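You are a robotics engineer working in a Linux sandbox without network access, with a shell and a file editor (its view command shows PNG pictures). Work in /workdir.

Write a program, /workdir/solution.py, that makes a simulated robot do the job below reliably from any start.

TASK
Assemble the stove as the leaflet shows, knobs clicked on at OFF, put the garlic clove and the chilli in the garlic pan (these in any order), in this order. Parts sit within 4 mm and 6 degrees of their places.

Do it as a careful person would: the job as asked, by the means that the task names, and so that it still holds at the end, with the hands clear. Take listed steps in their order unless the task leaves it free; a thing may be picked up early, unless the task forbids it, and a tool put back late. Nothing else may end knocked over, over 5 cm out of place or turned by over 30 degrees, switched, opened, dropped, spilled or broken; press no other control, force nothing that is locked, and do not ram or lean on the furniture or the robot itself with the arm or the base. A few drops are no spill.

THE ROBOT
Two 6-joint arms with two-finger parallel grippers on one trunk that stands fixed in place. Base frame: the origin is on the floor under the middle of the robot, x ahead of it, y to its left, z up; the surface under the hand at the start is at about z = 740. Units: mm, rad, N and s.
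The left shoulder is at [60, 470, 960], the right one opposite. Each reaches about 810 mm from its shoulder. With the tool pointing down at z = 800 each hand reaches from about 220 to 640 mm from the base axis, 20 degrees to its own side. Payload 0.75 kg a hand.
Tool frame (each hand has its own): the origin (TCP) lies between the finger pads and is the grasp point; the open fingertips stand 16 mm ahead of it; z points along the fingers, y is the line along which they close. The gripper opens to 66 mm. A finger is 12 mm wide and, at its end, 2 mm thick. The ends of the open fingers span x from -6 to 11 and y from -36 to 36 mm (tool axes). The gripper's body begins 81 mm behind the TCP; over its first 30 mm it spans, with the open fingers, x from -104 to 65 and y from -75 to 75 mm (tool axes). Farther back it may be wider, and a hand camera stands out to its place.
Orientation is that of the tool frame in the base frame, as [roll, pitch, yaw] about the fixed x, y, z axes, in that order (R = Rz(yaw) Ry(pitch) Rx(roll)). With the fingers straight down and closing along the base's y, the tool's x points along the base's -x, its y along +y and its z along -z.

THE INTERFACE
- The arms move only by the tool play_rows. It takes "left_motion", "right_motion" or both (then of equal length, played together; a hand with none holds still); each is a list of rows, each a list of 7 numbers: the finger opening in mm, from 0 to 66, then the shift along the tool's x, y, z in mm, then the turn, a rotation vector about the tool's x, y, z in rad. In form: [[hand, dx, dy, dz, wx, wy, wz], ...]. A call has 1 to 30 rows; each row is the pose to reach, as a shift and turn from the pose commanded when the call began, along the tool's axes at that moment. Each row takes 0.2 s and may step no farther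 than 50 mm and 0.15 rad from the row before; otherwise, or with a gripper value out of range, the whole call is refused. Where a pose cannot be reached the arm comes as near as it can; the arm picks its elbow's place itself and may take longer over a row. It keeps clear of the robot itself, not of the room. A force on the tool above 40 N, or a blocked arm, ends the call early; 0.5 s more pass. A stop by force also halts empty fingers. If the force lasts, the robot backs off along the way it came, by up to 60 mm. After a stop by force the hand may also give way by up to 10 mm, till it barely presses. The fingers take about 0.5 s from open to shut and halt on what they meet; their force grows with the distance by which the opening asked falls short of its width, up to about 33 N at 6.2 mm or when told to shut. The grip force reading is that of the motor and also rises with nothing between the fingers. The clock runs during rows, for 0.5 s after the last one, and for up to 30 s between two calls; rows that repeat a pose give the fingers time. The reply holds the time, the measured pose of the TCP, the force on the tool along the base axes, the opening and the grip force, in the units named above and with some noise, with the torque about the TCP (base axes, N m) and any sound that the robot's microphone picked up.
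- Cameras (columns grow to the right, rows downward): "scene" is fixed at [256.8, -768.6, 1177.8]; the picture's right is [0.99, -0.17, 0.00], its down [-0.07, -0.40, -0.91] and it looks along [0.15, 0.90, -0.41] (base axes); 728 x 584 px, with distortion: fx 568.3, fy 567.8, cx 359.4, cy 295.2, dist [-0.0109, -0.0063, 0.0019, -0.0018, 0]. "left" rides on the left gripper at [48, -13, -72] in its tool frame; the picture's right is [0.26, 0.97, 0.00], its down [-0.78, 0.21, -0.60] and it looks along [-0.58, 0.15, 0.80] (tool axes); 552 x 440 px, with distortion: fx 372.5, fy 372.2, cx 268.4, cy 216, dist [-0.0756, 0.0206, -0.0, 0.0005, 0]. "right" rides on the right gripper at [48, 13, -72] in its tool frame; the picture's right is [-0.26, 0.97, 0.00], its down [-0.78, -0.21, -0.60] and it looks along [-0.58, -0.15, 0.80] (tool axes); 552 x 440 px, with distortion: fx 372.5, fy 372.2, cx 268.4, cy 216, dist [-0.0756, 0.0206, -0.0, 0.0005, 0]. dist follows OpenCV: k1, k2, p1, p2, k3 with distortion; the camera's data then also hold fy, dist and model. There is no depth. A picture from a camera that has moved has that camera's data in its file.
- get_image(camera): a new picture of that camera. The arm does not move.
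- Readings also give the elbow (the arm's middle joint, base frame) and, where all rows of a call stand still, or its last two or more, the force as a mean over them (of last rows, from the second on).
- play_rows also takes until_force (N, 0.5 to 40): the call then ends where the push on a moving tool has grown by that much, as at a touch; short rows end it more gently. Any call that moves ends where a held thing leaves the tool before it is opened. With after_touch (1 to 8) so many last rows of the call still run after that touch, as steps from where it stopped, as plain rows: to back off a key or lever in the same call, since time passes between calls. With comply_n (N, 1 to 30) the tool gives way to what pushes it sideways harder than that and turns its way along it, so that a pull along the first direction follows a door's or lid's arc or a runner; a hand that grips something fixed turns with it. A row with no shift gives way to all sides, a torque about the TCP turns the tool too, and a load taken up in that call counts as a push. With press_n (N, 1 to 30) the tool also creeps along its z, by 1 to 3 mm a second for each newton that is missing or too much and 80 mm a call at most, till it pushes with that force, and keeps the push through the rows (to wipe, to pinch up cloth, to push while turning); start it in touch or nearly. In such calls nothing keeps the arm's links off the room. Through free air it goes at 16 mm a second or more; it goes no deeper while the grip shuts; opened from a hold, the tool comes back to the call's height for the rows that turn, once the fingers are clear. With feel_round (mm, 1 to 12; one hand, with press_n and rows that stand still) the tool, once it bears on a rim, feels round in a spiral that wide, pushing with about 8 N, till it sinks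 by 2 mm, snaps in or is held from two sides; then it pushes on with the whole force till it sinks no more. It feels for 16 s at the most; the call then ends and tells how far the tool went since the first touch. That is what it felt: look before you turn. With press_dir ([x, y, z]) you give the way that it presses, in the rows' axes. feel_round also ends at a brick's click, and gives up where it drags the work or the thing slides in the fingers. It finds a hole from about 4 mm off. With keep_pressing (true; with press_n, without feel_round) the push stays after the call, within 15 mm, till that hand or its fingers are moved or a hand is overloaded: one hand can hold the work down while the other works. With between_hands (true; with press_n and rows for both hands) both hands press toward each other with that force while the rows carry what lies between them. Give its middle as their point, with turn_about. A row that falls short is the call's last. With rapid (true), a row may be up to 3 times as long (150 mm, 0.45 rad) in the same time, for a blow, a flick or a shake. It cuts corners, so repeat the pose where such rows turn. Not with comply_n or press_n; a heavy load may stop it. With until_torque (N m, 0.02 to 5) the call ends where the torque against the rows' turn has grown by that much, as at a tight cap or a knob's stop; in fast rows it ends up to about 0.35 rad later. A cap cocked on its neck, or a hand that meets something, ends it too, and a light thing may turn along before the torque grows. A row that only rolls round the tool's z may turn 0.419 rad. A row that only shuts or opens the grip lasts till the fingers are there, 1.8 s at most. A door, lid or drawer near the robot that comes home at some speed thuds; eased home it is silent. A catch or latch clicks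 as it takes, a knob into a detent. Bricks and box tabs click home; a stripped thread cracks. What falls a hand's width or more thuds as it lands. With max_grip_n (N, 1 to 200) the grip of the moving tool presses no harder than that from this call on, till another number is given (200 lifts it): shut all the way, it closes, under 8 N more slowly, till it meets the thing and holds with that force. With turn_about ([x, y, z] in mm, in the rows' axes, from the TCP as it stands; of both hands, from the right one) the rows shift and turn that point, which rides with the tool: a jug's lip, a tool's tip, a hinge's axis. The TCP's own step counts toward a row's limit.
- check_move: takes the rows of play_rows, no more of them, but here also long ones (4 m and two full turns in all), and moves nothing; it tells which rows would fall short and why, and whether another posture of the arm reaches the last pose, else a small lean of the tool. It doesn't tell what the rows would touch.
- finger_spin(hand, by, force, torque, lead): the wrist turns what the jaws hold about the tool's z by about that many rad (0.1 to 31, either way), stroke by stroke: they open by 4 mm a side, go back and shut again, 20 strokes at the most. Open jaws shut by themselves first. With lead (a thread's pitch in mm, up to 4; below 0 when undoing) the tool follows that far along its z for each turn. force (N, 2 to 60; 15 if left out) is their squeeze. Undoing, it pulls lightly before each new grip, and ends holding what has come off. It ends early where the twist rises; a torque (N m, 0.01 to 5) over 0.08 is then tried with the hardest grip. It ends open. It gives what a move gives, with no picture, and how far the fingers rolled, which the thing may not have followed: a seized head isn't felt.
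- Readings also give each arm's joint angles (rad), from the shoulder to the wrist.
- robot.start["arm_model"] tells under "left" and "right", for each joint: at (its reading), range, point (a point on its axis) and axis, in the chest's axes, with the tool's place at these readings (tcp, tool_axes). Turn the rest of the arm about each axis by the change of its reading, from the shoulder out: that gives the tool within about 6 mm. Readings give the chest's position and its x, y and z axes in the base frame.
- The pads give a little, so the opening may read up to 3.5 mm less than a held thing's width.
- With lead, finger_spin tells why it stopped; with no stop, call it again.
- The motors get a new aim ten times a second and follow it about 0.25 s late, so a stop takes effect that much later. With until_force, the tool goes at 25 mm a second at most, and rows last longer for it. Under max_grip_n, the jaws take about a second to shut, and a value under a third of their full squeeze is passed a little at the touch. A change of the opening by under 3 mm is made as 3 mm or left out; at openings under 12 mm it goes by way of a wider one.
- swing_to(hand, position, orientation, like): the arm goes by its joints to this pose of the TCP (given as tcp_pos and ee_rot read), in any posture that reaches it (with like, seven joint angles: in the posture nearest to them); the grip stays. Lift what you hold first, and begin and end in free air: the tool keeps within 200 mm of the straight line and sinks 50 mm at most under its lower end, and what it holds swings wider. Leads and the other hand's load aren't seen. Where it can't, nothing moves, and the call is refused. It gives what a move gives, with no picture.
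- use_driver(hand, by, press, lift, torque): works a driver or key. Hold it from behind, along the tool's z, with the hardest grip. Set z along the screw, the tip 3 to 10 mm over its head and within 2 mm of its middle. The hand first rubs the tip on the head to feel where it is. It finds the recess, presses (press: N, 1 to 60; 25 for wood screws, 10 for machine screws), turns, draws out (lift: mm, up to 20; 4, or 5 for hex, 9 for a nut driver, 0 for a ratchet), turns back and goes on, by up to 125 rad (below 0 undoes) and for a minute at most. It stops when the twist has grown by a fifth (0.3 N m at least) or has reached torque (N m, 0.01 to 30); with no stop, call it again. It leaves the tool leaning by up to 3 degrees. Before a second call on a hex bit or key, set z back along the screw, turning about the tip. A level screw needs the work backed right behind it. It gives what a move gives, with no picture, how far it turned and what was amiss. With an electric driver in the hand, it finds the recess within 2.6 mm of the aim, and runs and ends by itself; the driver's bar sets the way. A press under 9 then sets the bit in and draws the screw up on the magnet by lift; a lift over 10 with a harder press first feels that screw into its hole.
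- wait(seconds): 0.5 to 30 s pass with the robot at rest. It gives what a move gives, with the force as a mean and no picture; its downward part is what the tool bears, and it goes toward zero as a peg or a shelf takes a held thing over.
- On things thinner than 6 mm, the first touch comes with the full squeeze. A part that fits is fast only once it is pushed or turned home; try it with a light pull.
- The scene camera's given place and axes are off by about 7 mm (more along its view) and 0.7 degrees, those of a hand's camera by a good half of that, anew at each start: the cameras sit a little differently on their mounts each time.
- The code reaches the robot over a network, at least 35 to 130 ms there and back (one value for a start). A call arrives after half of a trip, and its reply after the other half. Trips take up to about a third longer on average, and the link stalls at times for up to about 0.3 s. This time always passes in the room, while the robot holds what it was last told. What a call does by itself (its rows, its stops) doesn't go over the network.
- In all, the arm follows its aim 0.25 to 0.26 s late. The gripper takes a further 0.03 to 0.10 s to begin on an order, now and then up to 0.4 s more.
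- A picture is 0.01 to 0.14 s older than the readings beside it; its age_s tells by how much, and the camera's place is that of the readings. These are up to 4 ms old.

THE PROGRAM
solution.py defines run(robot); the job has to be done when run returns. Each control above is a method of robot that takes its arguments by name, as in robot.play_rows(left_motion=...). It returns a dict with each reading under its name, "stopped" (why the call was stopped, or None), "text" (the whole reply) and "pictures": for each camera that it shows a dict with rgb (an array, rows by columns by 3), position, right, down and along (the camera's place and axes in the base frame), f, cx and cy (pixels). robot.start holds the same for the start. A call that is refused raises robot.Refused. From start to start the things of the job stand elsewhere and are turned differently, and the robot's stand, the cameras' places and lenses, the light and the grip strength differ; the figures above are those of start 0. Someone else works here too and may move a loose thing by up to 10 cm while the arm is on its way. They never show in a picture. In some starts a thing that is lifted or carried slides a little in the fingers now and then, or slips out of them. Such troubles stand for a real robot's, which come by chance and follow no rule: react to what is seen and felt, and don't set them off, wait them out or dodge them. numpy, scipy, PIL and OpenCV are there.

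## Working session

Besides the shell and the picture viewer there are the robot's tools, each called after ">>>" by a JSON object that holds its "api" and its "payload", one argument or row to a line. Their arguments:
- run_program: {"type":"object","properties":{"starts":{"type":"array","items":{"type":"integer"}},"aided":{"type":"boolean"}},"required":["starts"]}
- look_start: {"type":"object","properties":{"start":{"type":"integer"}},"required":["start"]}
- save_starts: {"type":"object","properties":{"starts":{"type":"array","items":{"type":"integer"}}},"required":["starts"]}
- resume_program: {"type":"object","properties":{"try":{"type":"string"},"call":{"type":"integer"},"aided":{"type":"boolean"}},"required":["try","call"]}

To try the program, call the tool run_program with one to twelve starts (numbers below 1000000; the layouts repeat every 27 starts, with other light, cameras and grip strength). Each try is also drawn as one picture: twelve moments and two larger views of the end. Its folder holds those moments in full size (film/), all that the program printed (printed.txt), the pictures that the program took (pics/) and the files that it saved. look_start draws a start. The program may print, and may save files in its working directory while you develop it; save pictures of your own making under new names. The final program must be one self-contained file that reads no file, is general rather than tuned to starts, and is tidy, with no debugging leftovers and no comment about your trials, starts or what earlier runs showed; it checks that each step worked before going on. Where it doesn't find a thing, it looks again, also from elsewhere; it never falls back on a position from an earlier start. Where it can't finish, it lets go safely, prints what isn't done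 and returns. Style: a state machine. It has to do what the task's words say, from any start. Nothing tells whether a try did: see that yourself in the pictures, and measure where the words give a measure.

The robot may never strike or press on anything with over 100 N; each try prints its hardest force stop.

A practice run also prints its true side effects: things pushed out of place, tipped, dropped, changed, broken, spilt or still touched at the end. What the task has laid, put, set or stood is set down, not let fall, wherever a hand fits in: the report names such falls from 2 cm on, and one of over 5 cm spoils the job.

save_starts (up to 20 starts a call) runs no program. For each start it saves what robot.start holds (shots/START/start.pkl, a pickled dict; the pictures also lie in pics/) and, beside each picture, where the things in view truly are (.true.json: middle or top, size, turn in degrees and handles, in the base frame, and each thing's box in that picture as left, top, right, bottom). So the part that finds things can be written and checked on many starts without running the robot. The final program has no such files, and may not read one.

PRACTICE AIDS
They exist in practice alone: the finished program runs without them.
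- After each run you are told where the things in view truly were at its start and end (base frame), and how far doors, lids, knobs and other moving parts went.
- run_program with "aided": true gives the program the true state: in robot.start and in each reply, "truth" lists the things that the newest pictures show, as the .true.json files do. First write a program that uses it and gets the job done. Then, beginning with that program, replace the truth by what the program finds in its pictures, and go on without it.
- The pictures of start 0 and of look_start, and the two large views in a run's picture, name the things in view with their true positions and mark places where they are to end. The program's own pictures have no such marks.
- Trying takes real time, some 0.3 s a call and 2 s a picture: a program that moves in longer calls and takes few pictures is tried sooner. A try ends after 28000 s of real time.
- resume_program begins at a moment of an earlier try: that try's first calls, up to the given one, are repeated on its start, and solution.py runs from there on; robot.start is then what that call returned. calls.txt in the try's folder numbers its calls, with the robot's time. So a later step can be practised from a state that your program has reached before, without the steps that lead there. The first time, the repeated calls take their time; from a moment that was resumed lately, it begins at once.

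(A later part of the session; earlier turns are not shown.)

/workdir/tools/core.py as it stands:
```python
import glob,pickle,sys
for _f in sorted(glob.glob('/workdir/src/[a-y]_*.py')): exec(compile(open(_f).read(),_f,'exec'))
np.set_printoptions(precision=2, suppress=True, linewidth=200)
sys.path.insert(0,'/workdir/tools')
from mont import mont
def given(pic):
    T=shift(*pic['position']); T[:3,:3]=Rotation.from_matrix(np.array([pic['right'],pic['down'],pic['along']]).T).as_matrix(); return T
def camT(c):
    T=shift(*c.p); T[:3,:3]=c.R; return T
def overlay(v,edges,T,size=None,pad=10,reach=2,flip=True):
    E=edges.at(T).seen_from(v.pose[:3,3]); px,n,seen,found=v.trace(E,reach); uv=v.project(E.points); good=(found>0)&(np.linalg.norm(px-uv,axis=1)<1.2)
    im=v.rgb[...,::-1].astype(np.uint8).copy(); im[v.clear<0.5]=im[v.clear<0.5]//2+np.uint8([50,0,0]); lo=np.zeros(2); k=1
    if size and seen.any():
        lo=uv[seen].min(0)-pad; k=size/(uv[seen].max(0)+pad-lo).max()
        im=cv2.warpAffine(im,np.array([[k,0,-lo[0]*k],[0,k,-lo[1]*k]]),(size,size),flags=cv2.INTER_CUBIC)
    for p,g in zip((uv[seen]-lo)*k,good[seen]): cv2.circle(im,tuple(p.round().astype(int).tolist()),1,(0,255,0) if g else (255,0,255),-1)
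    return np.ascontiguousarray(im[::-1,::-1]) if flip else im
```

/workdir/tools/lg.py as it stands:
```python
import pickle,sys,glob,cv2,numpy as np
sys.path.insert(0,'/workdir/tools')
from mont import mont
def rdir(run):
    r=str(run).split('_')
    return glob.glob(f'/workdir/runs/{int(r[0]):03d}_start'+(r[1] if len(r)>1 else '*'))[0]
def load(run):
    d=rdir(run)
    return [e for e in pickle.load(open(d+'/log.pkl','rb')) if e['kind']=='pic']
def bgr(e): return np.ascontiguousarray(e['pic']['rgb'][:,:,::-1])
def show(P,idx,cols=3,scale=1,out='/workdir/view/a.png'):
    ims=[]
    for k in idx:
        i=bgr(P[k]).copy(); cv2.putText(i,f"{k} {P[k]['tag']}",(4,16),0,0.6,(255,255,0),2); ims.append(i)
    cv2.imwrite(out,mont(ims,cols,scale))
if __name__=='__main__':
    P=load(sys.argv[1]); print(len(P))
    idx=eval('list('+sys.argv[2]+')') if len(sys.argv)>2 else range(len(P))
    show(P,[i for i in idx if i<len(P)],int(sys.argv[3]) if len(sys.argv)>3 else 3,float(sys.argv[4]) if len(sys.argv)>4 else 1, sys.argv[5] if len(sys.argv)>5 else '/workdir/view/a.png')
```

```bash
cd /workdir; grep -n "" runs/029_start114/out.txt | sed -n 1,135p | cut -c1-200
```

```text
1:CAL left [  0.3  -1.4   0.9 -52.9 -18.4 -14.4] [-4.7  1.  -7.9] (390.7 255.8 1.8|0.1 0.2 2)
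2:CAL right [ 0.1  5.3 -4.9  2.4 15.1 30.5] [ 1.7  3.8 -1.2] (380.5 252.1 0.1|0.2 -0.0 1)
3:SURVEY ['garlic pan'] large burner head 1.00 (-106.8 -329.4 744.3|-0.1 -0.2 -0); small burner cap 1.00 (-108.1 -409.5 744.6|-0.2 0.0 0); garlic clove 0.63 (7.8 -189.0 810.6|0.1 -0.0 -66); drip bowl 
4:SURVEY [] large burner head 1.00 (-106.8 -329.4 744.3|-0.1 -0.2 -0); small burner cap 1.00 (-108.1 -409.5 744.6|-0.2 0.0 0); garlic clove 0.63 (7.8 -189.0 810.6|0.1 -0.0 -66); drip bowl 0.98 (17.9 -
5:#85 PLAN -> State.REVIEW drip bowl in the large well
6:#86 REVIEW PLAN None
7:#85 t=273 PLAN drip bowl in the large well try 1 right cost 3.6 tilt 44 from (17.9 -375.2 743.5|-0.2 -0.1 -0) to (-32.0 -197.0 815.0|0.0 0.0 30) 
8:   #88 track d[0. 0. 0.] 0.93 (17.4 -375.3 744.9|-0.3 -0.4 -0) was (0.5 0.1 -1.4|-0.2 -0.1 0) T(15 -376 757|0 -91)
9:   #92 grasp CARRY w 9.6 33.4 (0.8 -0.2 -0.0|-0.0 -0.1 -0)
10:   #95 load d[0.3 0.6 0.1] 0.91  slid (-1.6 -9.7 -18.0|4.8 15.5 -1) at (-33.3 -192.8 854.9|-3.8 15.8 29) T(-35 -188 867|16 -61) w 7.4
11:     #96 bring 41: (-3.0 6.3 40.6|0.0 0.1 0) [0.2, 0.4, 0.4]
12:     #99 bring 23: (0.2 2.3 24.9|0.2 -0.2 -0) [-3.2, -1.0, 3.8]
13:     #103 bring 7: (0.7 0.3 7.1|0.1 -0.2 -0) [2.7, 0.8, 2.1]
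14:     #105 bring 4: (0.8 0.2 4.5|0.3 0.1 -0) [1.8, 2.2, 2.5]
15:     #106 bring 0: (0.8 0.3 2.1|-0.2 -0.4 -0) [-0.1, -1.3, 8.0]
16:     #107 bring -3: (0.9 1.0 1.9|-0.2 -0.4 0) [-3.8, -5.5, 8.6]
17:#109 t=322 PLAN drip bowl in the large well try 2 left cost 2.4 tilt 44 from (-31.1 -196.0 815.0|0.0 0.0 30) to (35.0 130.0 792.2|0.0 0.0 60) 
18:   #112 track d[0. 0. 0.] 0.91 (-29.7 -196.7 816.0|0.2 0.2 30) was (-1.4 0.7 -1.0|0.0 0.0 0) T(-31 -197 828|0 -61)
19:   #120 grasp CARRY w 9.6 33.2 (0.1 0.1 0.1|-0.1 -0.2 0)
20:   #123 load d[-0.4 -0.3 -0.1] 0.92  slid (7.9 8.2 -17.6|-14.3 -8.3 -3) at (30.8 127.3 855.6|0.3 -16.6 56) T(31 122 867|17 -33) w 7.0
21:     #125 bring 65: (-0.4 -6.9 64.8|-0.0 0.0 -0) [-1.8, -1.0, -1.8]
22:     #126 bring 47: (-0.7 -7.5 46.5|-0.0 0.0 -0) [1.4, 0.1, -0.2]
23:     #128 bring 33: (0.5 -5.0 33.8|-0.0 0.3 0) [4.1, -0.1, 1.4]
24:   #129 load d[-0.4 -0.4 -0.1] 0.85  slid (5.7 7.0 -13.2|-10.8 -6.4 -3) at (35.6 131.0 810.1|-0.4 -12.3 60) T(36 127 822|13 -31) w 7.4
25:     #134 bring 30: (0.1 -3.8 30.1|0.1 -0.1 0) [1.5, 0.7, -1.0]
26:     #135 bring 16: (-0.1 -2.3 18.8|0.2 0.2 0) [-2.4, -0.5, 4.5]
27:     #136 bring 14: (0.2 -2.0 15.9|0.1 0.4 0) [-1.7, -1.5, 4.6]
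28:   #144 track d[-0. -0. -0.] 0.89 (35.4 127.9 793.1|0.2 0.2 60) was (-0.2 0.2 -0.9|0.0 0.0 -0) T(35 127 805|0 -32)
29:   CHECK done 0.66
30:#144 PLAN -> State.REVIEW drip bowl in the small well
31:#145 REVIEW PLAN None
32:#144 t=379 PLAN drip bowl in the small well try 1 right cost 3.4 tilt 46 from (189.1 -378.6 744.6|0.1 0.2 -0) to (35.0 -130.0 792.2|0.0 0.0 45) 
33:   #147 track d[0. 0. 0.] 0.93 (188.2 -378.3 745.1|-0.0 -0.1 -0) was (0.9 -0.4 -0.5|0.1 0.2 -0) T(187 -379 757|0 -91)
34:   #151 grasp CARRY w 10.4 32.8 (1.4 -0.7 -0.5|-0.2 0.3 -0)
35:   #154 load d[0. 0. 0.] 0.92  slid (-5.1 -7.0 -17.5|9.4 12.4 -0) at (31.9 -127.8 855.8|-1.8 15.9 45) T(31 -124 868|16 -43) w 8.1
36:     #156 bring 64: (-0.0 5.4 62.0|0.3 0.3 -0) [-0.4, -1.6, -3.5]
37:     #157 bring 46: (0.6 6.1 47.9|0.4 0.1 -0) [-1.8, -1.5, 0.1]
38:     #159 bring 33: (0.2 5.4 33.7|-0.5 -0.4 0) [2.9, 3.0, 1.8]
39:   #160 load d[0. 0. 0.] 0.95  slid (-4.1 -6.4 -14.1|7.6 10.9 -0) at (36.1 -131.5 810.4|-1.2 12.7 44) T(36 -128 823|13 -45) w 8.1
40:     #165 bring 30: (0.9 3.8 32.1|-0.0 -0.2 -0) [4.5, 3.0, 2.5]
41:     #166 bring 16: (-0.3 1.9 16.2|0.5 -0.6 -0) [0.7, 1.0, 3.5]
42:     #167 bring 14: (-0.2 1.7 15.7|0.3 -0.5 -0) [7.6, 6.6, 0.7]
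43:   #176 track d[-0.1 -0.1 -0.1] 0.98 (36.7 -127.7 793.0|-0.4 -0.1 45) was (-1.8 -0.6 -0.8|0.0 0.0 -0) T(36 -128 805|0 -46)
44:   #178 track d[ 0.  -0.1  0. ] 0.93 (36.5 -127.6 793.0|-0.3 -0.1 45) was (0.2 -0.1 0.0|-0.4 -0.1 0) T(36 -128 805|0 -46)
45:   CHECK done 0.86
46:#178 PLAN -> State.REVIEW large burner head on its jet
47:#179 REVIEW PLAN None
48:#178 t=440 PLAN large burner head on its jet try 1 left cost 1.9 tilt 8 from (-106.8 -329.4 744.3|-0.1 -0.2 -0) to (35.0 130.0 784.6|0.0 0.0 60) 
49:   #181 track d[0. 0. 0.] 0.99 (-107.2 -330.2 744.5|0.4 0.2 -0) was (0.3 0.7 -0.2|-0.1 -0.2 0) T(-109 -329 766|0 -91)
50:   #189 grasp CARRY w 55.9 6.1 (-0.5 -0.3 -0.4|0.1 -0.0 0)
51:   #193 load d[0. 0. 0.] 0.89  slid (-0.5 0.2 -0.7|0.5 0.3 0) at (37.1 127.2 834.6|-0.2 0.7 60) T(36 128 856|0 -31) w 55.9
52:     #194 bring 32: (0.4 0.7 32.8|0.1 0.0 0) [1.9, -0.2, 0.9]
53:   #195 load d[0. 0. 0.] 0.92  slid (-0.5 0.4 -0.7|0.5 0.1 0) at (35.7 129.9 817.6|0.4 0.0 60) T(35 130 839|1 -31) w 55.9
54:     #197 bring 29: (0.1 -0.2 29.8|-0.1 -0.0 -0) [-1.5, 0.8, 0.3]
55:     #198 bring 23: (-0.1 -0.7 22.9|-0.2 -0.0 -0) [0.9, 0.5, 1.4]
56:     #199 bring 19: (-0.7 -0.1 19.5|0.2 -0.1 -0) [-2.6, 0.5, 0.6]
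57:     #200 bring 15: (-0.2 0.1 15.9|-0.1 -0.0 -0) [0.8, -0.3, 1.0]
58:     #201 bring 11: (0.6 -0.6 12.8|-0.1 0.1 -0) [-0.4, -0.7, 1.7]
59:     #202 bring 7: (0.2 -0.0 7.7|-0.2 0.1 -0) [1.2, 0.1, 0.8]
60:     #203 bring 3: (0.3 0.1 3.6|-0.1 -0.0 -0) [-0.9, 1.0, 0.6]
61:     #204 bring 0: (0.2 0.5 0.6|-0.2 -0.1 -0) [1.8, -0.6, 1.4]
62:     #205 bring -3: (0.6 0.3 -0.3|-0.1 0.2 -0) [-3.5, 0.0, 7.3]
63:   #209 track d[-0.2  0.  -0.1] 0.99 (36.1 130.4 785.1|-0.3 -0.0 60) was (-0.5 -0.1 -0.5|0.0 0.0 -0) T(35 130 807|0 -31)
64:   CHECK done 0.41
65:#209 PLAN -> State.REVIEW small burner head on its jet
66:#210 REVIEW PLAN None
67:#209 t=493 PLAN small burner head on its jet try 1 right cost 1.9 tilt 9 from (227.6 -499.1 743.7|-0.1 -0.0 -0) to (-102.0 -195.0 810.0|0.0 0.0 45) 
68:   #212 track d[0. 0. 0.] 0.95 (227.5 -499.5 743.9|-0.3 0.0 0) was (0.1 0.4 -0.1|-0.1 -0.0 -0) T(225 -500 766|0 -91)
69:   #217 grasp CARRY w 42.2 5.7 (-1.1 -0.3 0.5|0.2 0.5 0)
70:   #220 load d[ 0.2 -0.   0. ] 0.89  slid (-1.0 0.3 0.9|-0.5 0.4 0) at (-101.8 -194.2 834.5|-0.3 -0.4 45) T(-103 -194 856|0 -46) w 42.5
71:     #225 bring 7: (-0.9 -0.1 8.3|0.1 0.2 0) [-1.9, -5.5, -2.2]
72:     #227 bring 4: (-0.3 -1.2 4.2|0.1 0.3 0) [-2.0, -4.9, -2.0]
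73:     #228 bring 0: (0.1 0.4 0.1|-0.1 -0.2 0) [-1.2, -1.2, 3.2]
74:     #229 bring -3: (-0.0 0.3 -0.1|0.0 -0.2 -0) [-2.8, -7.2, 3.2]
75:#231 t=531 PLAN small burner head on its jet try 2 left cost 0.5 tilt 0 from (-102.0 -194.7 810.0|0.0 0.0 45) to (35.0 -130.0 784.6|0.0 0.0 60) 
76:   #234 track d[-0.1 -0.1 -0.4] 0.92 (-100.9 -195.2 810.1|-0.1 0.1 45) was (-1.1 0.5 -0.1|0.0 0.0 0) T(-102 -195 832|0 -46)
77:   #238 grasp CARRY w 42.5 5.7 (-0.1 -0.3 -0.1|-0.0 -0.0 -1)
78:   #241 load d[0. 0. 0.] 0.94  slid (-0.7 -0.1 -0.6|0.6 0.8 -1) at (36.3 -131.6 835.0|-0.4 1.2 60) T(34 -131 857|0 -30) w 42.5
79:     #242 bring 32: (-0.2 0.0 32.7|-0.4 0.2 0) [-0.2, -0.8, 2.1]
80:   #243 load d[0. 0. 0.] 0.88  slid (-0.6 0.1 -0.5|0.4 0.6 -1) at (35.2 -130.1 817.3|-0.2 0.1 60) T(33 -130 839|1 -30) w 42.5
81:     #248 bring 29: (-1.5 0.3 28.9|0.3 -0.2 0) [0.4, -1.5, -3.4]
82:     #249 bring 23: (-1.3 -0.1 24.2|-0.0 0.0 0) [-3.0, 1.3, 1.6]
83:     #250 bring 19: (-0.8 0.9 19.8|0.1 -0.2 0) [-2.6, 1.6, -0.7]
84:     #251 bring 15: (-0.5 0.8 15.2|0.1 -0.1 0) [-0.2, 0.8, 0.4]
85:     #252 bring 11: (-0.3 -0.2 13.6|-0.1 0.1 0) [-1.6, 1.6, 0.6]
86:     #253 bring 7: (-0.3 -0.3 9.1|-0.1 0.3 0) [1.0, -0.6, 1.8]
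87:     #254 bring 3: (1.2 -0.0 6.0|-0.2 0.2 0) [-4.5, 3.6, -0.6]
88:     #255 bring 0: (1.2 -0.1 2.0|-0.2 0.2 0) [0.3, -0.9, 0.6]
89:     #256 bring -3: (1.1 -0.2 -0.0|-0.2 0.2 0) [1.4, 0.2, 3.2]
90:   #260 track d[-0.1 -0.1 -0. ] 0.95 (35.5 -130.5 784.5|0.3 -0.2 60) was (0.6 0.3 0.1|0.0 0.0 0) T(35 -131 807|0 -31)
91:   CHECK done 0.24
92:#260 PLAN -> State.REVIEW large burner cap on its head
93:#261 REVIEW PLAN None
94:#260 t=575 PLAN large burner cap on its head try 1 right cost 1.6 tilt 0 from (-6.5 -492.3 744.2|0.1 -0.0 0) to (-102.0 -195.0 810.0|0.0 0.0 30) 
95:   #263 track d[0. 0. 0.] 0.88 (-7.5 -493.0 744.5|-0.1 -0.1 -0) was (1.0 0.7 -0.3|0.1 -0.0 0) T(-10 -493 749|0 -91)
96:   #267 grasp CARRY w 57.0 6.7 (0.0 0.0 0.3|0.0 -0.2 0)
97:   #270 load d[-0.1  0.2  0. ] 0.97  slid (-0.6 0.7 0.5|1.0 0.7 0) at (-105.4 -193.6 833.1|0.4 1.3 30) T(-106 -193 839|0 -61) w 57.0
98:     #272 bring 7: (-0.6 0.1 6.2|-0.1 0.1 0) [4.4, 10.3, -2.2]
99:     #273 bring 4: (-0.5 -0.2 3.7|-0.1 -0.1 -0) [0.6, 2.5, -2.9]
100:     #274 bring 0: (0.9 2.7 3.3|-0.3 -0.8 -0) [-0.6, -2.1, 0.2]
101:#276 t=610 PLAN large burner cap on its head try 2 left cost 0.6 tilt 0 from (-101.1 -192.3 810.0|0.0 0.0 30) to (35.0 130.0 821.8|0.0 0.0 75) 
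102:   #279 track d[-0.5  0.1 -0.1] 0.96 (-99.9 -192.1 810.0|0.1 -0.2 30) was (-1.2 -0.3 0.0|0.0 0.0 0) T(-101 -192 815|0 -61)
103:   #282 grasp CARRY w 57.4 8.9 (-0.1 -0.2 0.1|0.1 0.3 0)
104:   #285 load d[0. 0. 0.] 1.00  slid (-0.3 0.9 0.3|0.5 1.2 0) at (35.2 128.9 852.6|-0.6 0.5 75) T(35 128 858|0 -16) w 57.4
105:     #288 bring 14: (0.8 0.1 15.1|-0.0 0.0 -0) [2.8, -0.6, -1.8]
106:   #289 load d[0. 0. 0.] 0.95  slid (-0.4 1.0 0.6|0.9 1.6 0) at (35.8 130.0 837.2|-0.3 0.5 75) T(36 129 843|1 -16) w 57.4
107:     #294 bring 11: (1.1 -0.2 13.4|-0.4 0.3 0) [-1.8, -0.8, 1.3]
108:     #295 bring 5: (-0.5 0.5 4.4|0.1 0.2 0) [1.1, 0.2, 1.4]
109:     #296 bring 0: (-0.3 -0.0 0.6|0.1 0.2 0) [1.6, 0.8, 4.8]
110:     #297 bring -3: (0.2 -0.1 0.3|-0.1 0.3 0) [-2.5, 0.7, 8.2]
111:   #301 track d[-0.  -0.1 -0.1] 0.85 (34.7 130.7 822.1|-0.0 0.1 0) was (0.5 -0.8 -0.3|0.0 0.0 75) T(35 129 827|0 -16)
112:   CHECK done 0.27
113:#301 PLAN -> State.REVIEW small burner cap on its head
114:#302 REVIEW PLAN None
115:#301 t=651 PLAN small burner cap on its head try 1 right cost 2.3 tilt 8 from (-108.1 -409.5 744.6|-0.2 0.0 0) to (-102.0 -195.0 810.0|0.0 0.0 -30) 
116:   #304 track d[0. 0. 0.] 1.00 (-108.2 -408.9 746.4|-0.4 -0.1 -0) was (0.1 -0.6 -1.8|-0.2 0.0 0) T(-110 -409 749|0 -91)
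117:   #309 grasp CARRY w 45.9 5.6 (0.8 0.0 -1.2|-0.4 -0.2 0)
118:   #312 load d[-0.1  0.1 -0. ] 0.95  slid (0.9 0.9 -1.1|-0.4 -0.5 0) at (-100.7 -194.0 834.1|-0.1 -0.2 -30) T(-101 -194 838|1 -121) w 45.9
119:     #314 bring 7: (0.8 -0.7 6.6|-0.1 0.1 -0) [1.5, 1.8, -0.4]
120:     #316 bring 4: (0.2 -1.1 3.8|0.1 0.2 -0) [-1.9, -3.7, 0.3]
121:     #317 bring 0: (0.9 0.1 1.8|-0.0 -0.0 -0) [0.4, 1.8, 5.1]
122:     #318 bring -3: (1.0 0.7 0.5|-0.0 -0.3 -0) [0.8, 0.8, 5.8]
123:#320 t=686 PLAN small burner cap on its head try 2 left cost 0.6 tilt 0 from (-101.0 -194.3 810.0|0.0 0.0 -30) to (35.0 -130.0 821.8|0.0 0.0 -15) 
124:   #323 track d[-0.3  0.1 -0.2] 0.90 (-101.3 -194.4 811.7|-0.1 -0.2 -30) was (0.3 0.0 -1.7|0.0 0.0 -0) T(-102 -194 815|0 -121)
125:   #327 grasp CARRY w 45.1 8.7 (0.8 -0.8 1.1|-0.2 0.3 -0)
126:   #330 load d[0. 0. 0.] 0.92  slid (-0.1 -0.9 1.9|-0.5 0.4 -0) at (34.8 -126.5 850.4|0.0 0.0 -15) T(34 -127 853|0 -106) w 45.1
127:     #333 bring 14: (0.3 -0.3 14.0|-0.1 -0.1 -0) [0.4, 0.2, -0.4]
128:   #334 load d[0. 0. 0.] 0.91  slid (-0.1 -0.9 2.0|-0.5 0.6 -0) at (35.7 -130.6 835.8|0.0 0.1 -15) T(35 -131 839|0 -106) w 45.1
129:     #339 bring 11: (1.2 -1.7 11.7|-0.4 0.4 0) [0.6, -1.7, 1.9]
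130:     #340 bring 5: (1.0 -1.2 7.1|-0.4 0.4 0) [-0.1, -0.5, 2.3]
131:     #341 bring 0: (1.0 -1.3 4.7|-0.4 0.4 0) [-0.2, 0.5, 7.2]
132:  #342 play_rows  ['the left tool went since the first touch: [-2.6, 2.8, -2.6]']
133:     #343 push 10: (-1.6 1.2 2.2|-1.9 2.0 0) [-0.7, 0.0, -0.5]
134:   #347 track d[-0.2  0.1 -0.1] 0.87 (34.7 -129.2 821.9|0.4 0.6 -15) was (-1.2 0.4 -0.1|0.0 0.0 0) T(34 -130 827|0 -105)
135:   CHECK done 0.32
```

```bash
cd /workdir/tools; cat t43.py; cat rl.py | head -50
```

```text
from rl import *
r=Run(sys.argv[1]); name=sys.argv[2]; last=None
for n in sorted(r.calls):
    if n<int(sys.argv[3]) or n>int(sys.argv[4]): continue
    ts=[t for t in r.calls[n]['o'].get('truth',[]) or [] if t['name']==name]
    s=['%s y%s t%s %s'%(apply(inverse(r.S),t.get('centre',t.get('top'))).round(0),t['yaw'],t.get('tilt'),t.get('foot_top_z')) for t in ts]
    if s and s!=last: print(n,s); last=s
from core import *
import json
from lg import rdir
class Run:
    def __init__(s,name):
        s.dir=rdir(name); s.log=pickle.load(open(s.dir+'/log.pkl','rb')); s.start=int(s.dir.split('start')[1])
        s.calls={e['n']:e for e in s.log if e['t']=='call'}
        s.views={}
        for e in s.log:
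            if e['t']=='view': s.views[(e['n'],e['side'])]=e
        from lay import truth
        s.t0=truth(s.start%27); b=s.t0['table stove body'][0]; s.S=upright(b[0],b[1],0,np.radians(b[3]+90))
    def pic(s,n,side):
        if n==0: f=f'{s.dir}/pics/000_{side}'
        else:
            fs=sorted((x for x in glob.glob(s.dir+'/pics/*.png') if not x.split('/')[-1].startswith('000_')),key=lambda x:int(x.split('/')[-1].split('_')[0])); ns=[k for k in sorted(s.calls) if s.calls[k]['name']=='get_image']
            f=fs[ns.index(n)][:-4]; assert f.endswith(side)
        p=json.load(open(f+'.json')); p['rgb']=cv2.imread(f+'.png')[...,::-1].copy(); return p
    def view(s,n,side=None):
        side=side or s.calls[n]['kw']['camera']; e=s.views[(n,side)]; tool=e['pose']@inverse(e['mount'])
        v=View(s.pic(n,side),e['pose']).without(apply(tool,h) for h in finger_pair(FINGER_HULL,e['width'])); v.tool=tool; v.e=e; v.n=n; return v
    def truth(s,n=None):
        out=[]
        for t in s.calls[n]['o'].get('truth',[]):
            if 'centre' in t: out.append((t['name'],apply(inverse(s.S),t['centre']),np.radians(t.get('yaw',0))-heading(s.S),t))
        return out
def label(im,t):
    im=np.ascontiguousarray(im); cv2.putText(im,str(t),(4,14),0,0.5,(0,0,0),3); cv2.putText(im,str(t),(4,14),0,0.5,(255,255,0),1); return im
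class Fake:
    def __init__(s,st): s.start=pickle.load(open(f'/workdir/shots/{st%27}/start.pkl','rb'))
def recal(r,side,verbose=False):
    a=Arm(Fake(r.start),side); ks=[k for k,s in sorted(r.views) if s==side and not r.views[(k,s)].get('tag')]
    if side=='left': ks=ks[:10]
    shots=[(r.pic(k,side),r.views[(k,side)]['joints']) for k in ks]
    a.calibration.origin=r.views[(ks[-1],side)]['foot']; a.calibration.adopt(a.calibration.errors); n=calibrate(a,shots); a.ks=ks; a.shots=shots
    return a
def survey(name):
    import os
    r=Run(name); f=f'/workdir/view/cal_{name}.pkl'
    if not os.path.exists(f): pickle.dump({s:(lambda c:(c.origin,c.errors))(recal(r,s).calibration) for s in ('left','right')},open(f,'wb'))
    C=pickle.load(open(f,'rb')); out=[]
    for (n,side),e in sorted(r.views.items()):
        if e.get('tag'):
            a=Arm(Fake(r.start),side); a.calibration.origin=C[side][0]; a.calibration.adopt(C[side][1]); v=a.view(r.pic(n,side),e['joints']); v.n=n; v.side=side; out.append(v)
    return r,out
def tr(r):
    return [(k,apply(inverse(r.S),p[:3]),np.radians(p[3])-heading(r.S)) for k,l in r.t0.items() for p in l]
```

```bash
cd /workdir; grep -n "" runs/029_start114/out.txt | sed -n 135,175p | cut -c1-200; cd tools; python t43.py 29_114 "drip bowl" 0 505;  python t43.py 29_114 "table stove body" 0 505; python t43.py 29_114 "large burner head" 190 505
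```

```text
135:   CHECK done 0.32
136:#347 PLAN -> State.REVIEW pan support over the large burner
137:   #349 track d[-0.1  0.2  0. ] 0.68 (23.5 135.0 794.9|0.1 -0.2 0) was (11.9 -7.1 -1.8|0.2 0.2 60) T(25 134 811|6 -29)
138:   #351 track d[-0.2  0.1  0. ] 0.77 (23.5 134.8 795.5|3.1 -2.7 0) was (0.1 0.2 -0.5|0.1 -0.2 -0) T(25 134 811|6 -29)
139:#348 REVIEW CHECK (23.7 134.6 797.4|5.3 -1.9 0)
140:   #353 track d[-0.2  0.1 -0.1] 0.82 (23.8 134.6 797.1|5.6 -1.3 0) was (-0.1 0.0 0.3|5.3 -1.9 -0) T(25 134 811|6 -29)
141:   #355 track d[-0.2 -0.   0. ] 0.83 (23.6 134.6 797.5|5.8 -1.8 0) was (0.2 -0.0 -0.4|5.6 -1.3 -0) T(25 134 811|6 -29)
142:#356 RELOCATE False (370.3 249.2 0.0|0.0 0.0 0)
143:   CHECK FAILED CENTRE 3.71
144:#364 CENTRE CHECK (35.0 130.0 792.2|0.0 0.0 0)
145:   #378 track d[-0.1  0.2  0. ] 0.69 (25.9 135.5 794.2|1.0 -3.0 0) was (9.1 -5.5 -2.0|0.0 0.0 -0) T(27 135 810|5 -28)
146:   #380 track d[-0.2  0.   0. ] 0.80 (25.4 135.7 794.8|2.0 -3.7 0) was (0.5 -0.2 -0.6|1.0 -3.0 -0) T(27 135 810|5 -28)
147:#381 RELOCATE False (370.3 249.2 0.0|0.0 0.0 0)
148:   CHECK FAILED CENTRE 3.29
149:#389 CENTRE CHECK (35.0 130.0 792.2|0.0 0.0 0)
150:   #400 track d[-0.2  0.3 -0. ] 0.72 (25.8 135.9 794.7|0.1 -0.2 0) was (9.2 -5.9 -2.5|0.0 0.0 -0) T(27 135 810|5 -28)
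151:   #402 track d[-0.3  0.1 -0. ] 0.81 (25.6 135.6 795.3|1.7 -2.9 0) was (0.2 0.3 -0.7|0.1 -0.2 -0) T(27 135 810|5 -28)
152:#403 RELOCATE False (370.3 249.2 0.0|0.0 0.0 0)
153:   CHECK FAILED CENTRE 3.25
154:#411 CENTRE CHECK (35.0 130.0 792.2|0.0 0.0 0)
155:   #423 track d[-0.2  0.2 -0. ] 0.71 (25.9 135.2 793.9|1.2 -2.5 0) was (9.1 -5.2 -1.7|0.0 0.0 -0) T(27 135 810|5 -27)
156:   #425 track d[-0.4 -0.1 -0. ] 0.84 (25.3 135.2 794.8|2.2 -3.7 0) was (0.6 0.1 -0.9|1.2 -2.5 -0) T(27 135 810|5 -27)
157:#426 RELOCATE False (370.3 249.2 0.0|0.0 0.0 0)
158:   CHECK FAILED CENTRE 3.24
159:#434 CENTRE CHECK (35.0 130.0 792.2|0.0 0.0 0)
160:   #448 track d[-0.4  0.3 -0.1] 0.69 (26.1 134.9 793.9|1.2 -2.2 0) was (8.9 -4.9 -1.7|0.0 0.0 -0) T(27 135 810|5 -26)
161:   #450 track d[-0.6  0.2 -0. ] 0.80 (25.5 134.9 794.4|1.7 -3.2 0) was (0.5 -0.0 -0.5|1.2 -2.2 -0) T(27 135 810|5 -26)
162:#451 RELOCATE False (370.3 249.2 0.0|0.0 0.0 0)
163:   CHECK FAILED PLAN 3.18
164:#458 t=972 PLAN drip bowl in the large well try 8 left cost 5.2 tilt 44 from (25.8 135.0 796.4|3.8 -1.5 0) to (35.0 130.0 792.2|0.0 0.0 -30) 
165:   #460 track d[0. 0. 0.] 0.60 (26.5 134.6 796.1|4.2 -1.6 0) was (-0.7 0.4 0.3|3.8 -1.5 -0) T(27 135 810|5 -26)
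166:   #466 grasp CARRY w 10.7 33.6 (0.0 -4.2 -3.1|0.2 -0.2 -0)
167:   #469 load d[0. 0. 0.] 0.69 UNSEEN slid (-17.4 19.1 -37.9|22.9 -24.6 7) at (33.1 145.6 842.7|7.6 -32.8 -23) T(34 135 851|36 -50) w 8.5
168:  #470 blocked [ 2.9 19.1  2.4] [-6.9 13.2  8.6]
169:#470 bring EXC Stopped()
170:#471 TRY_AGAIN CARRY (33.1 145.6 842.7|7.6 -32.8 -23)
171:#471 RECOVER CARRY (33.1 145.6 842.7|7.6 -32.8 -23)
172:   #473 load d[0. 0. 0.] 0.75  slid (-15.5 8.8 -32.2|18.5 -19.7 1) at (27.4 132.0 843.4|6.9 -26.2 -30) T(29 126 855|28 -58) w 8.5
173:     #474 bring 64: (2.8 -14.5 64.6|0.0 0.3 0) [-0.8, 1.3, 2.5]
174:     #475 bring 46: (2.4 -9.0 47.1|0.2 0.0 0) [1.7, -1.1, 4.1]
175:  #477 blocked [ 4.4 -6.5  5.6] [ 5.2 -3.6 11.5]
1 ['[ 188. -379.  757.] y-90.0 t0 [744.0, 771.0]', '[  16. -376.  757.] y-90.0 t0 [744.0, 771.0]']
92 ['[ 188. -379.  757.] y-90.0 t0 [744.0, 771.0]', '[  17. -376.  758.] y-91.0 t1 [743.0, 773.0]']
93 ['[ 188. -379.  757.] y-90.0 t0 [744.0, 771.0]', '[  16. -377.  767.] y-91.0 t11 [736.0, 798.0]']
94 ['[ 188. -379.  757.] y-90.0 t0 [744.0, 771.0]', '[ -34. -188.  867.] y-60.0 t16 [828.0, 906.0]']
95 ['[ 188. -379.  757.] y-90.0 t0 [744.0, 771.0]', '[ -34. -188.  867.] y-60.0 t16 [827.0, 906.0]']
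96 ['[ 188. -379.  757.] y-90.0 t0 [744.0, 771.0]', '[ -32. -195.  847.] y-60.0 t17 [808.0, 886.0]']
97 ['[ 188. -379.  757.] y-90.0 t0 [744.0, 771.0]', '[ -31. -196.  839.] y-60.0 t13 [806.0, 872.0]']
98 ['[ 188. -379.  757.] y-90.0 t0 [744.0, 771.0]', '[ -30. -196.  838.] y-61.0 t12 [806.0, 870.0]']
99 ['[ 188. -379.  757.] y-90.0 t0 [744.0, 771.0]', '[ -30. -197.  837.] y-61.0 t11 [806.0, 869.0]']
100 ['[ 188. -379.  757.] y-90.0 t0 [744.0, 771.0]', '[ -29. -198.  831.] y-61.0 t4 [812.0, 851.0]']
101 ['[ 188. -379.  757.] y-90.0 t0 [744.0, 771.0]', '[ -29. -199.  830.] y-61.0 t2 [813.0, 848.0]']
102 ['[ 188. -379.  757.] y-90.0 t0 [744.0, 771.0]', '[ -29. -199.  831.] y-61.0 t3 [813.0, 848.0]']
103 ['[ 188. -379.  757.] y-90.0 t0 [744.0, 771.0]', '[ -30. -197.  831.] y-61.0 t3 [813.0, 848.0]']
104 ['[ 188. -379.  757.] y-90.0 t0 [744.0, 771.0]', '[ -30. -197.  830.] y-61.0 t2 [814.0, 846.0]']
105 ['[ 188. -379.  757.] y-90.0 t0 [744.0, 771.0]', '[ -30. -198.  830.] y-61.0 t2 [813.0, 846.0]']
106 ['[ 188. -379.  757.] y-90.0 t0 [744.0, 771.0]', '[ -30. -197.  829.] y-61.0 t0 [815.0, 842.0]']
107 ['[ 188. -379.  757.] y-90.0 t0 [744.0, 771.0]', '[ -30. -197.  828.] y-60.0 t0 [815.0, 842.0]']
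120 ['[ 188. -379.  757.] y-90.0 t0 [744.0, 771.0]', '[ -30. -197.  829.] y-61.0 t1 [814.0, 844.0]']
121 ['[ 188. -379.  757.] y-90.0 t0 [744.0, 771.0]', '[ -30. -196.  838.] y-62.0 t12 [803.0, 872.0]']
122 ['[ 188. -379.  757.] y-90.0 t0 [744.0, 771.0]', '[ 32. 122. 867.] y-32.0 t17 [824.0, 911.0]']
123 ['[ 188. -379.  757.] y-90.0 t0 [744.0, 771.0]', '[ 32. 122. 867.] y-32.0 t17 [823.0, 911.0]']
124 ['[ 188. -379.  757.] y-90.0 t0 [744.0, 771.0]', '[ 34. 125. 847.] y-30.0 t17 [803.0, 891.0]']
125 ['[ 188. -379.  757.] y-90.0 t0 [744.0, 771.0]', '[ 36. 126. 848.] y-30.0 t17 [804.0, 892.0]']
126 ['[ 188. -379.  757.] y-90.0 t0 [744.0, 771.0]', '[ 36. 126. 830.] y-30.0 t17 [786.0, 873.0]']
127 ['[ 188. -379.  757.] y-90.0 t0 [744.0, 771.0]', '[ 37. 126. 823.] y-30.0 t13 [786.0, 859.0]']
128 ['[ 188. -379.  757.] y-90.0 t0 [744.0, 771.0]', '[ 37. 127. 822.] y-30.0 t13 [786.0, 858.0]']
129 ['[ 188. -379.  757.] y-90.0 t0 [744.0, 771.0]', '[ 37. 127. 822.] y-30.0 t13 [786.0, 857.0]']
130 ['[ 188. -379.  757.] y-90.0 t0 [744.0, 771.0]', '[ 37. 127. 821.] y-30.0 t12 [787.0, 855.0]']
131 ['[ 188. -379.  757.] y-90.0 t0 [744.0, 771.0]', '[ 37. 127. 820.] y-30.0 t11 [787.0, 853.0]']
133 ['[ 188. -379.  757.] y-90.0 t0 [744.0, 771.0]', '[ 37. 127. 820.] y-30.0 t11 [787.0, 854.0]']
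134 ['[ 188. -379.  757.] y-90.0 t0 [744.0, 771.0]', '[ 36. 127. 820.] y-30.0 t11 [787.0, 854.0]']
135 ['[ 188. -379.  757.] y-90.0 t0 [744.0, 771.0]', '[ 36. 128. 814.] y-31.0 t7 [789.0, 840.0]']
136 ['[ 188. -379.  757.] y-90.0 t0 [744.0, 771.0]', '[ 37. 128. 813.] y-31.0 t6 [790.0, 836.0]']
137 ['[ 188. -379.  757.] y-90.0 t0 [744.0, 771.0]', '[ 36. 127. 809.] y-31.0 t2 [791.0, 826.0]']
138 ['[ 188. -379.  757.] y-90.0 t0 [744.0, 771.0]', '[ 36. 127. 807.] y-31.0 t1 [792.0, 823.0]']
139 ['[ 188. -379.  757.] y-90.0 t0 [744.0, 771.0]', '[ 36. 127. 805.] y-31.0 t0 [792.0, 819.0]']
151 ['[ 189. -378.  758.] y-90.0 t1 [743.0, 773.0]', '[ 36. 127. 805.] y-31.0 t0 [792.0, 819.0]']
152 ['[ 186. -380.  768.] y-88.0 t12 [732.0, 804.0]', '[ 36. 127. 805.] y-31.0 t0 [792.0, 819.0]']
153 ['[  32. -124.  869.] y-42.0 t16 [825.0, 912.0]', '[ 36. 127. 805.] y-31.0 t0 [792.0, 819.0]']
154 ['[  32. -124.  868.] y-42.0 t16 [825.0, 911.0]', '[ 36. 127. 805.] y-31.0 t0 [792.0, 819.0]']
155 ['[  36. -130.  843.] y-43.0 t16 [800.0, 886.0]', '[ 36. 127. 805.] y-31.0 t0 [792.0, 819.0]']
156 ['[  36. -129.  848.] y-43.0 t16 [805.0, 891.0]', '[ 36. 127. 805.] y-31.0 t0 [792.0, 819.0]']
157 ['[  36. -128.  834.] y-43.0 t16 [791.0, 876.0]', '[ 36. 127. 805.] y-31.0 t0 [792.0, 819.0]']
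158 ['[  37. -128.  825.] y-43.0 t15 [784.0, 866.0]', '[ 36. 127. 805.] y-31.0 t0 [792.0, 819.0]']
159 ['[  37. -128.  823.] y-44.0 t13 [785.0, 860.0]', '[ 36. 127. 805.] y-31.0 t0 [792.0, 819.0]']
161 ['[  36. -129.  823.] y-44.0 t13 [785.0, 860.0]', '[ 36. 127. 805.] y-31.0 t0 [792.0, 819.0]']
162 ['[  37. -129.  822.] y-44.0 t12 [786.0, 858.0]', '[ 36. 127. 805.] y-31.0 t0 [792.0, 819.0]']
166 ['[  37. -129.  813.] y-45.0 t6 [789.0, 837.0]', '[ 36. 127. 805.] y-31.0 t0 [792.0, 819.0]']
167 ['[  37. -129.  813.] y-45.0 t5 [789.0, 836.0]', '[ 36. 127. 805.] y-31.0 t0 [792.0, 819.0]']
168 ['[  36. -128.  810.] y-45.0 t3 [790.0, 830.0]', '[ 36. 127. 805.] y-31.0 t0 [792.0, 819.0]']
169 ['[  37. -128.  806.] y-45.0 t0 [792.0, 820.0]', '[ 36. 127. 805.] y-31.0 t0 [792.0, 819.0]']
170 ['[  37. -128.  805.] y-45.0 t0 [792.0, 819.0]', '[ 36. 127. 805.] y-31.0 t0 [792.0, 819.0]']
254 ['[  31. -121.  811.] y-16.0 t6 [786.0, 835.0]', '[ 26. 134. 811.] y-29.0 t6 [788.0, 834.0]']
256 ['[  31. -121.  811.] y-16.0 t6 [787.0, 835.0]', '[ 26. 134. 811.] y-29.0 t6 [788.0, 834.0]']
281 ['[  31. -121.  811.] y-16.0 t6 [787.0, 835.0]', '[ 26. 134. 811.] y-28.0 t6 [788.0, 834.0]']
371 ['[  31. -121.  811.] y-16.0 t6 [787.0, 835.0]', '[ 28. 135. 810.] y-27.0 t5 [790.0, 830.0]']
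372 ['[  31. -121.  811.] y-16.0 t6 [787.0, 834.0]', '[ 28. 135. 810.] y-27.0 t5 [790.0, 830.0]']
374 ['[  31. -121.  811.] y-16.0 t6 [787.0, 834.0]', '[ 28. 135. 810.] y-27.0 t5 [790.0, 831.0]']
375 ['[  31. -121.  811.] y-16.0 t6 [787.0, 834.0]', '[ 28. 135. 810.] y-27.0 t5 [790.0, 830.0]']
393 ['[  31. -121.  811.] y-16.0 t5 [787.0, 834.0]', '[ 28. 135. 810.] y-27.0 t5 [790.0, 830.0]']
416 ['[  31. -121.  811.] y-16.0 t5 [787.0, 834.0]', '[ 28. 135. 810.] y-26.0 t5 [790.0, 830.0]']
419 ['[  31. -122.  811.] y-16.0 t5 [787.0, 834.0]', '[ 28. 135. 810.] y-26.0 t5 [790.0, 830.0]']
441 ['[  31. -122.  811.] y-16.0 t5 [787.0, 834.0]', '[ 28. 135. 810.] y-25.0 t5 [790.0, 830.0]']
442 ['[  31. -122.  811.] y-16.0 t5 [787.0, 834.0]', '[ 28. 135. 810.] y-25.0 t5 [790.0, 829.0]']
443 ['[  31. -122.  811.] y-16.0 t5 [787.0, 834.0]', '[ 28. 135. 810.] y-25.0 t5 [790.0, 830.0]']
445 ['[  31. -122.  811.] y-16.0 t5 [787.0, 834.0]', '[ 28. 135. 810.] y-25.0 t5 [790.0, 829.0]']
466 ['[  31. -122.  811.] y-16.0 t5 [787.0, 834.0]', '[ 28. 134. 810.] y-25.0 t4 [791.0, 829.0]']
467 ['[  31. -122.  811.] y-16.0 t5 [787.0, 834.0]', '[ 28. 136. 820.] y-26.0 t12 [786.0, 855.0]']
468 ['[  27. -115.  811.] y-14.0 t5 [787.0, 834.0]', '[ 35. 135. 851.] y-49.0 t36 [781.0, 920.0]']
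470 ['[  27. -115.  811.] y-14.0 t5 [787.0, 834.0]', '[ 37. 140. 842.] y-54.0 t29 [785.0, 900.0]']
471 ['[  27. -115.  811.] y-14.0 t5 [787.0, 834.0]', '[ 37. 140. 860.] y-54.0 t29 [803.0, 918.0]']
472 ['[  27. -115.  811.] y-14.0 t5 [787.0, 834.0]', '[ 30. 125. 855.] y-57.0 t28 [798.0, 911.0]']
474 ['[  27. -115.  811.] y-14.0 t5 [787.0, 834.0]', '[ 35. 123. 839.] y-54.0 t25 [786.0, 892.0]']
475 ['[  27. -115.  811.] y-14.0 t5 [787.0, 834.0]', '[ 35. 122. 836.] y-56.0 t14 [801.0, 872.0]']
476 ['[  27. -115.  811.] y-14.0 t5 [787.0, 834.0]', '[ 40. 119. 834.] y-55.0 t10 [805.0, 862.0]']
477 ['[  27. -115.  811.] y-14.0 t5 [787.0, 834.0]', '[ 40. 119. 833.] y-55.0 t9 [807.0, 860.0]']
478 ['[  27. -115.  811.] y-14.0 t5 [787.0, 834.0]', '[ 39. 122. 848.] y-57.0 t12 [814.0, 881.0]']
479 ['[  27. -115.  811.] y-14.0 t5 [787.0, 834.0]', '[ 35. 121. 872.] y-57.0 t13 [837.0, 907.0]']
480 ['[  27. -115.  811.] y-14.0 t5 [787.0, 834.0]', '[ 35. 120. 872.] y-57.0 t13 [837.0, 907.0]']
481 ['[  27. -115.  811.] y-14.0 t5 [787.0, 834.0]', '[ 35. 128. 852.] y-55.0 t13 [817.0, 888.0]']
482 ['[  27. -115.  811.] y-14.0 t5 [787.0, 834.0]', '[ 41. 124. 844.] y-55.0 t11 [814.0, 874.0]']
483 ['[  27. -115.  811.] y-14.0 t5 [787.0, 834.0]', '[ 32. 124. 842.] y-60.0 t13 [807.0, 877.0]']
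484 ['[  27. -115.  811.] y-14.0 t5 [787.0, 834.0]', '[ 32. 123. 842.] y-60.0 t13 [807.0, 877.0]']
485 ['[  27. -115.  811.] y-14.0 t5 [787.0, 834.0]', '[ 31. 123. 842.] y-60.0 t13 [807.0, 877.0]']
486 ['[  27. -115.  811.] y-14.0 t5 [787.0, 834.0]', '[ 31. 124. 842.] y-60.0 t14 [805.0, 878.0]']
487 ['[  27. -115.  811.] y-14.0 t5 [787.0, 834.0]', '[ 30. 122. 836.] y-64.0 t23 [781.0, 890.0]']
488 ['[  27. -115.  811.] y-14.0 t5 [787.0, 834.0]', '[ 16. 131. 838.] y-72.0 t24 [789.0, 887.0]']
489 ['[  27. -115.  811.] y-14.0 t5 [787.0, 834.0]', '[ 17. 121. 842.] y-42.0 t28 [786.0, 897.0]']
491 ['[  27. -115.  811.] y-14.0 t5 [787.0, 834.0]', '[ 27. 124. 842.] y-40.0 t19 [798.0, 887.0]']
492 ['[  27. -115.  811.] y-14.0 t5 [787.0, 834.0]', '[ 23. 128. 854.] y-40.0 t25 [804.0, 904.0]']
493 ['[  27. -115.  811.] y-14.0 t5 [787.0, 834.0]', '[ 21. 121. 844.] y-40.0 t27 [790.0, 898.0]']
495 ['[  27. -115.  811.] y-14.0 t5 [787.0, 834.0]', '[ 26. 123. 842.] y-39.0 t19 [797.0, 886.0]']
496 ['[  27. -115.  811.] y-14.0 t5 [787.0, 834.0]', '[ 23. 124. 858.] y-39.0 t23 [810.0, 905.0]']
497 ['[  27. -115.  811.] y-14.0 t5 [787.0, 834.0]', '[ 20. 120. 848.] y-40.0 t26 [796.0, 900.0]']
499 ['[  27. -115.  811.] y-14.0 t5 [787.0, 834.0]', '[ 24. 123. 841.] y-38.0 t22 [794.0, 888.0]']
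500 ['[  27. -115.  811.] y-14.0 t5 [787.0, 834.0]', '[ 32. 122. 839.] y-37.0 t21 [793.0, 885.0]']
502 ['[  27. -115.  811.] y-14.0 t5 [787.0, 834.0]', '[ 29. 122. 835.] y-35.0 t21 [791.0, 880.0]']
1 ['[  1.  -0. 780.] y-89.0 t0 [740.0, 821.0]']
468 ['[ -9.   5. 780.] y-87.0 t0 [740.0, 821.0]']
190 ['[-109. -329.  783.] y-90.0 t0 [761.0, 805.0]']
191 ['[ 20.  77. 867.] y-37.0 t0 [846.0, 889.0]']
192 ['[ 37. 128. 856.] y-30.0 t0 [834.0, 878.0]']
194 ['[ 36. 130. 839.] y-30.0 t1 [817.0, 861.0]']
196 ['[ 37. 130. 837.] y-30.0 t1 [815.0, 859.0]']
197 ['[ 36. 129. 836.] y-30.0 t1 [814.0, 858.0]']
198 ['[ 36. 129. 829.] y-30.0 t1 [807.0, 852.0]']
199 ['[ 35. 129. 826.] y-30.0 t1 [803.0, 848.0]']
200 ['[ 36. 129. 822.] y-30.0 t1 [800.0, 845.0]']
201 ['[ 36. 129. 819.] y-30.0 t2 [796.0, 842.0]']
202 ['[ 36. 129. 814.] y-30.0 t2 [791.0, 837.0]']
203 ['[ 36. 129. 810.] y-30.0 t1 [787.0, 832.0]']
204 ['[ 36. 130. 807.] y-30.0 t1 [785.0, 829.0]']
205 ['[ 36. 130. 807.] y-30.0 t0 [785.0, 828.0]']
254 ['[ 36. 129. 807.] y-30.0 t0 [785.0, 828.0]']
296 ['[ 36. 129. 807.] y-30.0 t0 [785.0, 829.0]']
297 ['[ 36. 129. 807.] y-31.0 t0 [785.0, 829.0]']
298 ['[ 36. 129. 807.] y-31.0 t0 [785.0, 828.0]']
468 ['[  1. 157. 813.] y40.0 t87 [773.0, 852.0]']
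475 ['[ -3. 161. 813.] y43.0 t89 [774.0, 852.0]']
476 ['[ -2. 161. 812.] y31.0 t81 [770.0, 854.0]']
478 ['[ -2. 161. 812.] y36.0 t85 [772.0, 853.0]']
482 ['[ -0. 158. 811.] y26.0 t78 [769.0, 854.0]']
483 ['[ -4. 160. 812.] y35.0 t84 [772.0, 853.0]']
485 ['[ -4. 160. 812.] y36.0 t85 [772.0, 852.0]']
486 ['[ -4. 160. 812.] y37.0 t85 [773.0, 852.0]']
487 ['[ -4. 159. 812.] y36.0 t85 [773.0, 852.0]']
488 ['[  3. 161. 812.] y44.0 t88 [772.0, 853.0]']
489 ['[  6. 161. 811.] y38.0 t82 [769.0, 853.0]']
491 ['[  7. 163. 812.] y40.0 t84 [770.0, 853.0]']
492 ['[  6. 157. 810.] y28.0 t76 [767.0, 854.0]']
495 ['[  6. 159. 810.] y25.0 t72 [766.0, 854.0]']
496 ['[  3. 157. 810.] y26.0 t73 [765.0, 854.0]']
499 ['[  4. 158. 810.] y25.0 t72 [766.0, 854.0]']
500 ['[  4. 159. 810.] y24.0 t73 [767.0, 854.0]']
502 ['[  2. 158. 809.] y25.0 t72 [765.0, 854.0]']
```

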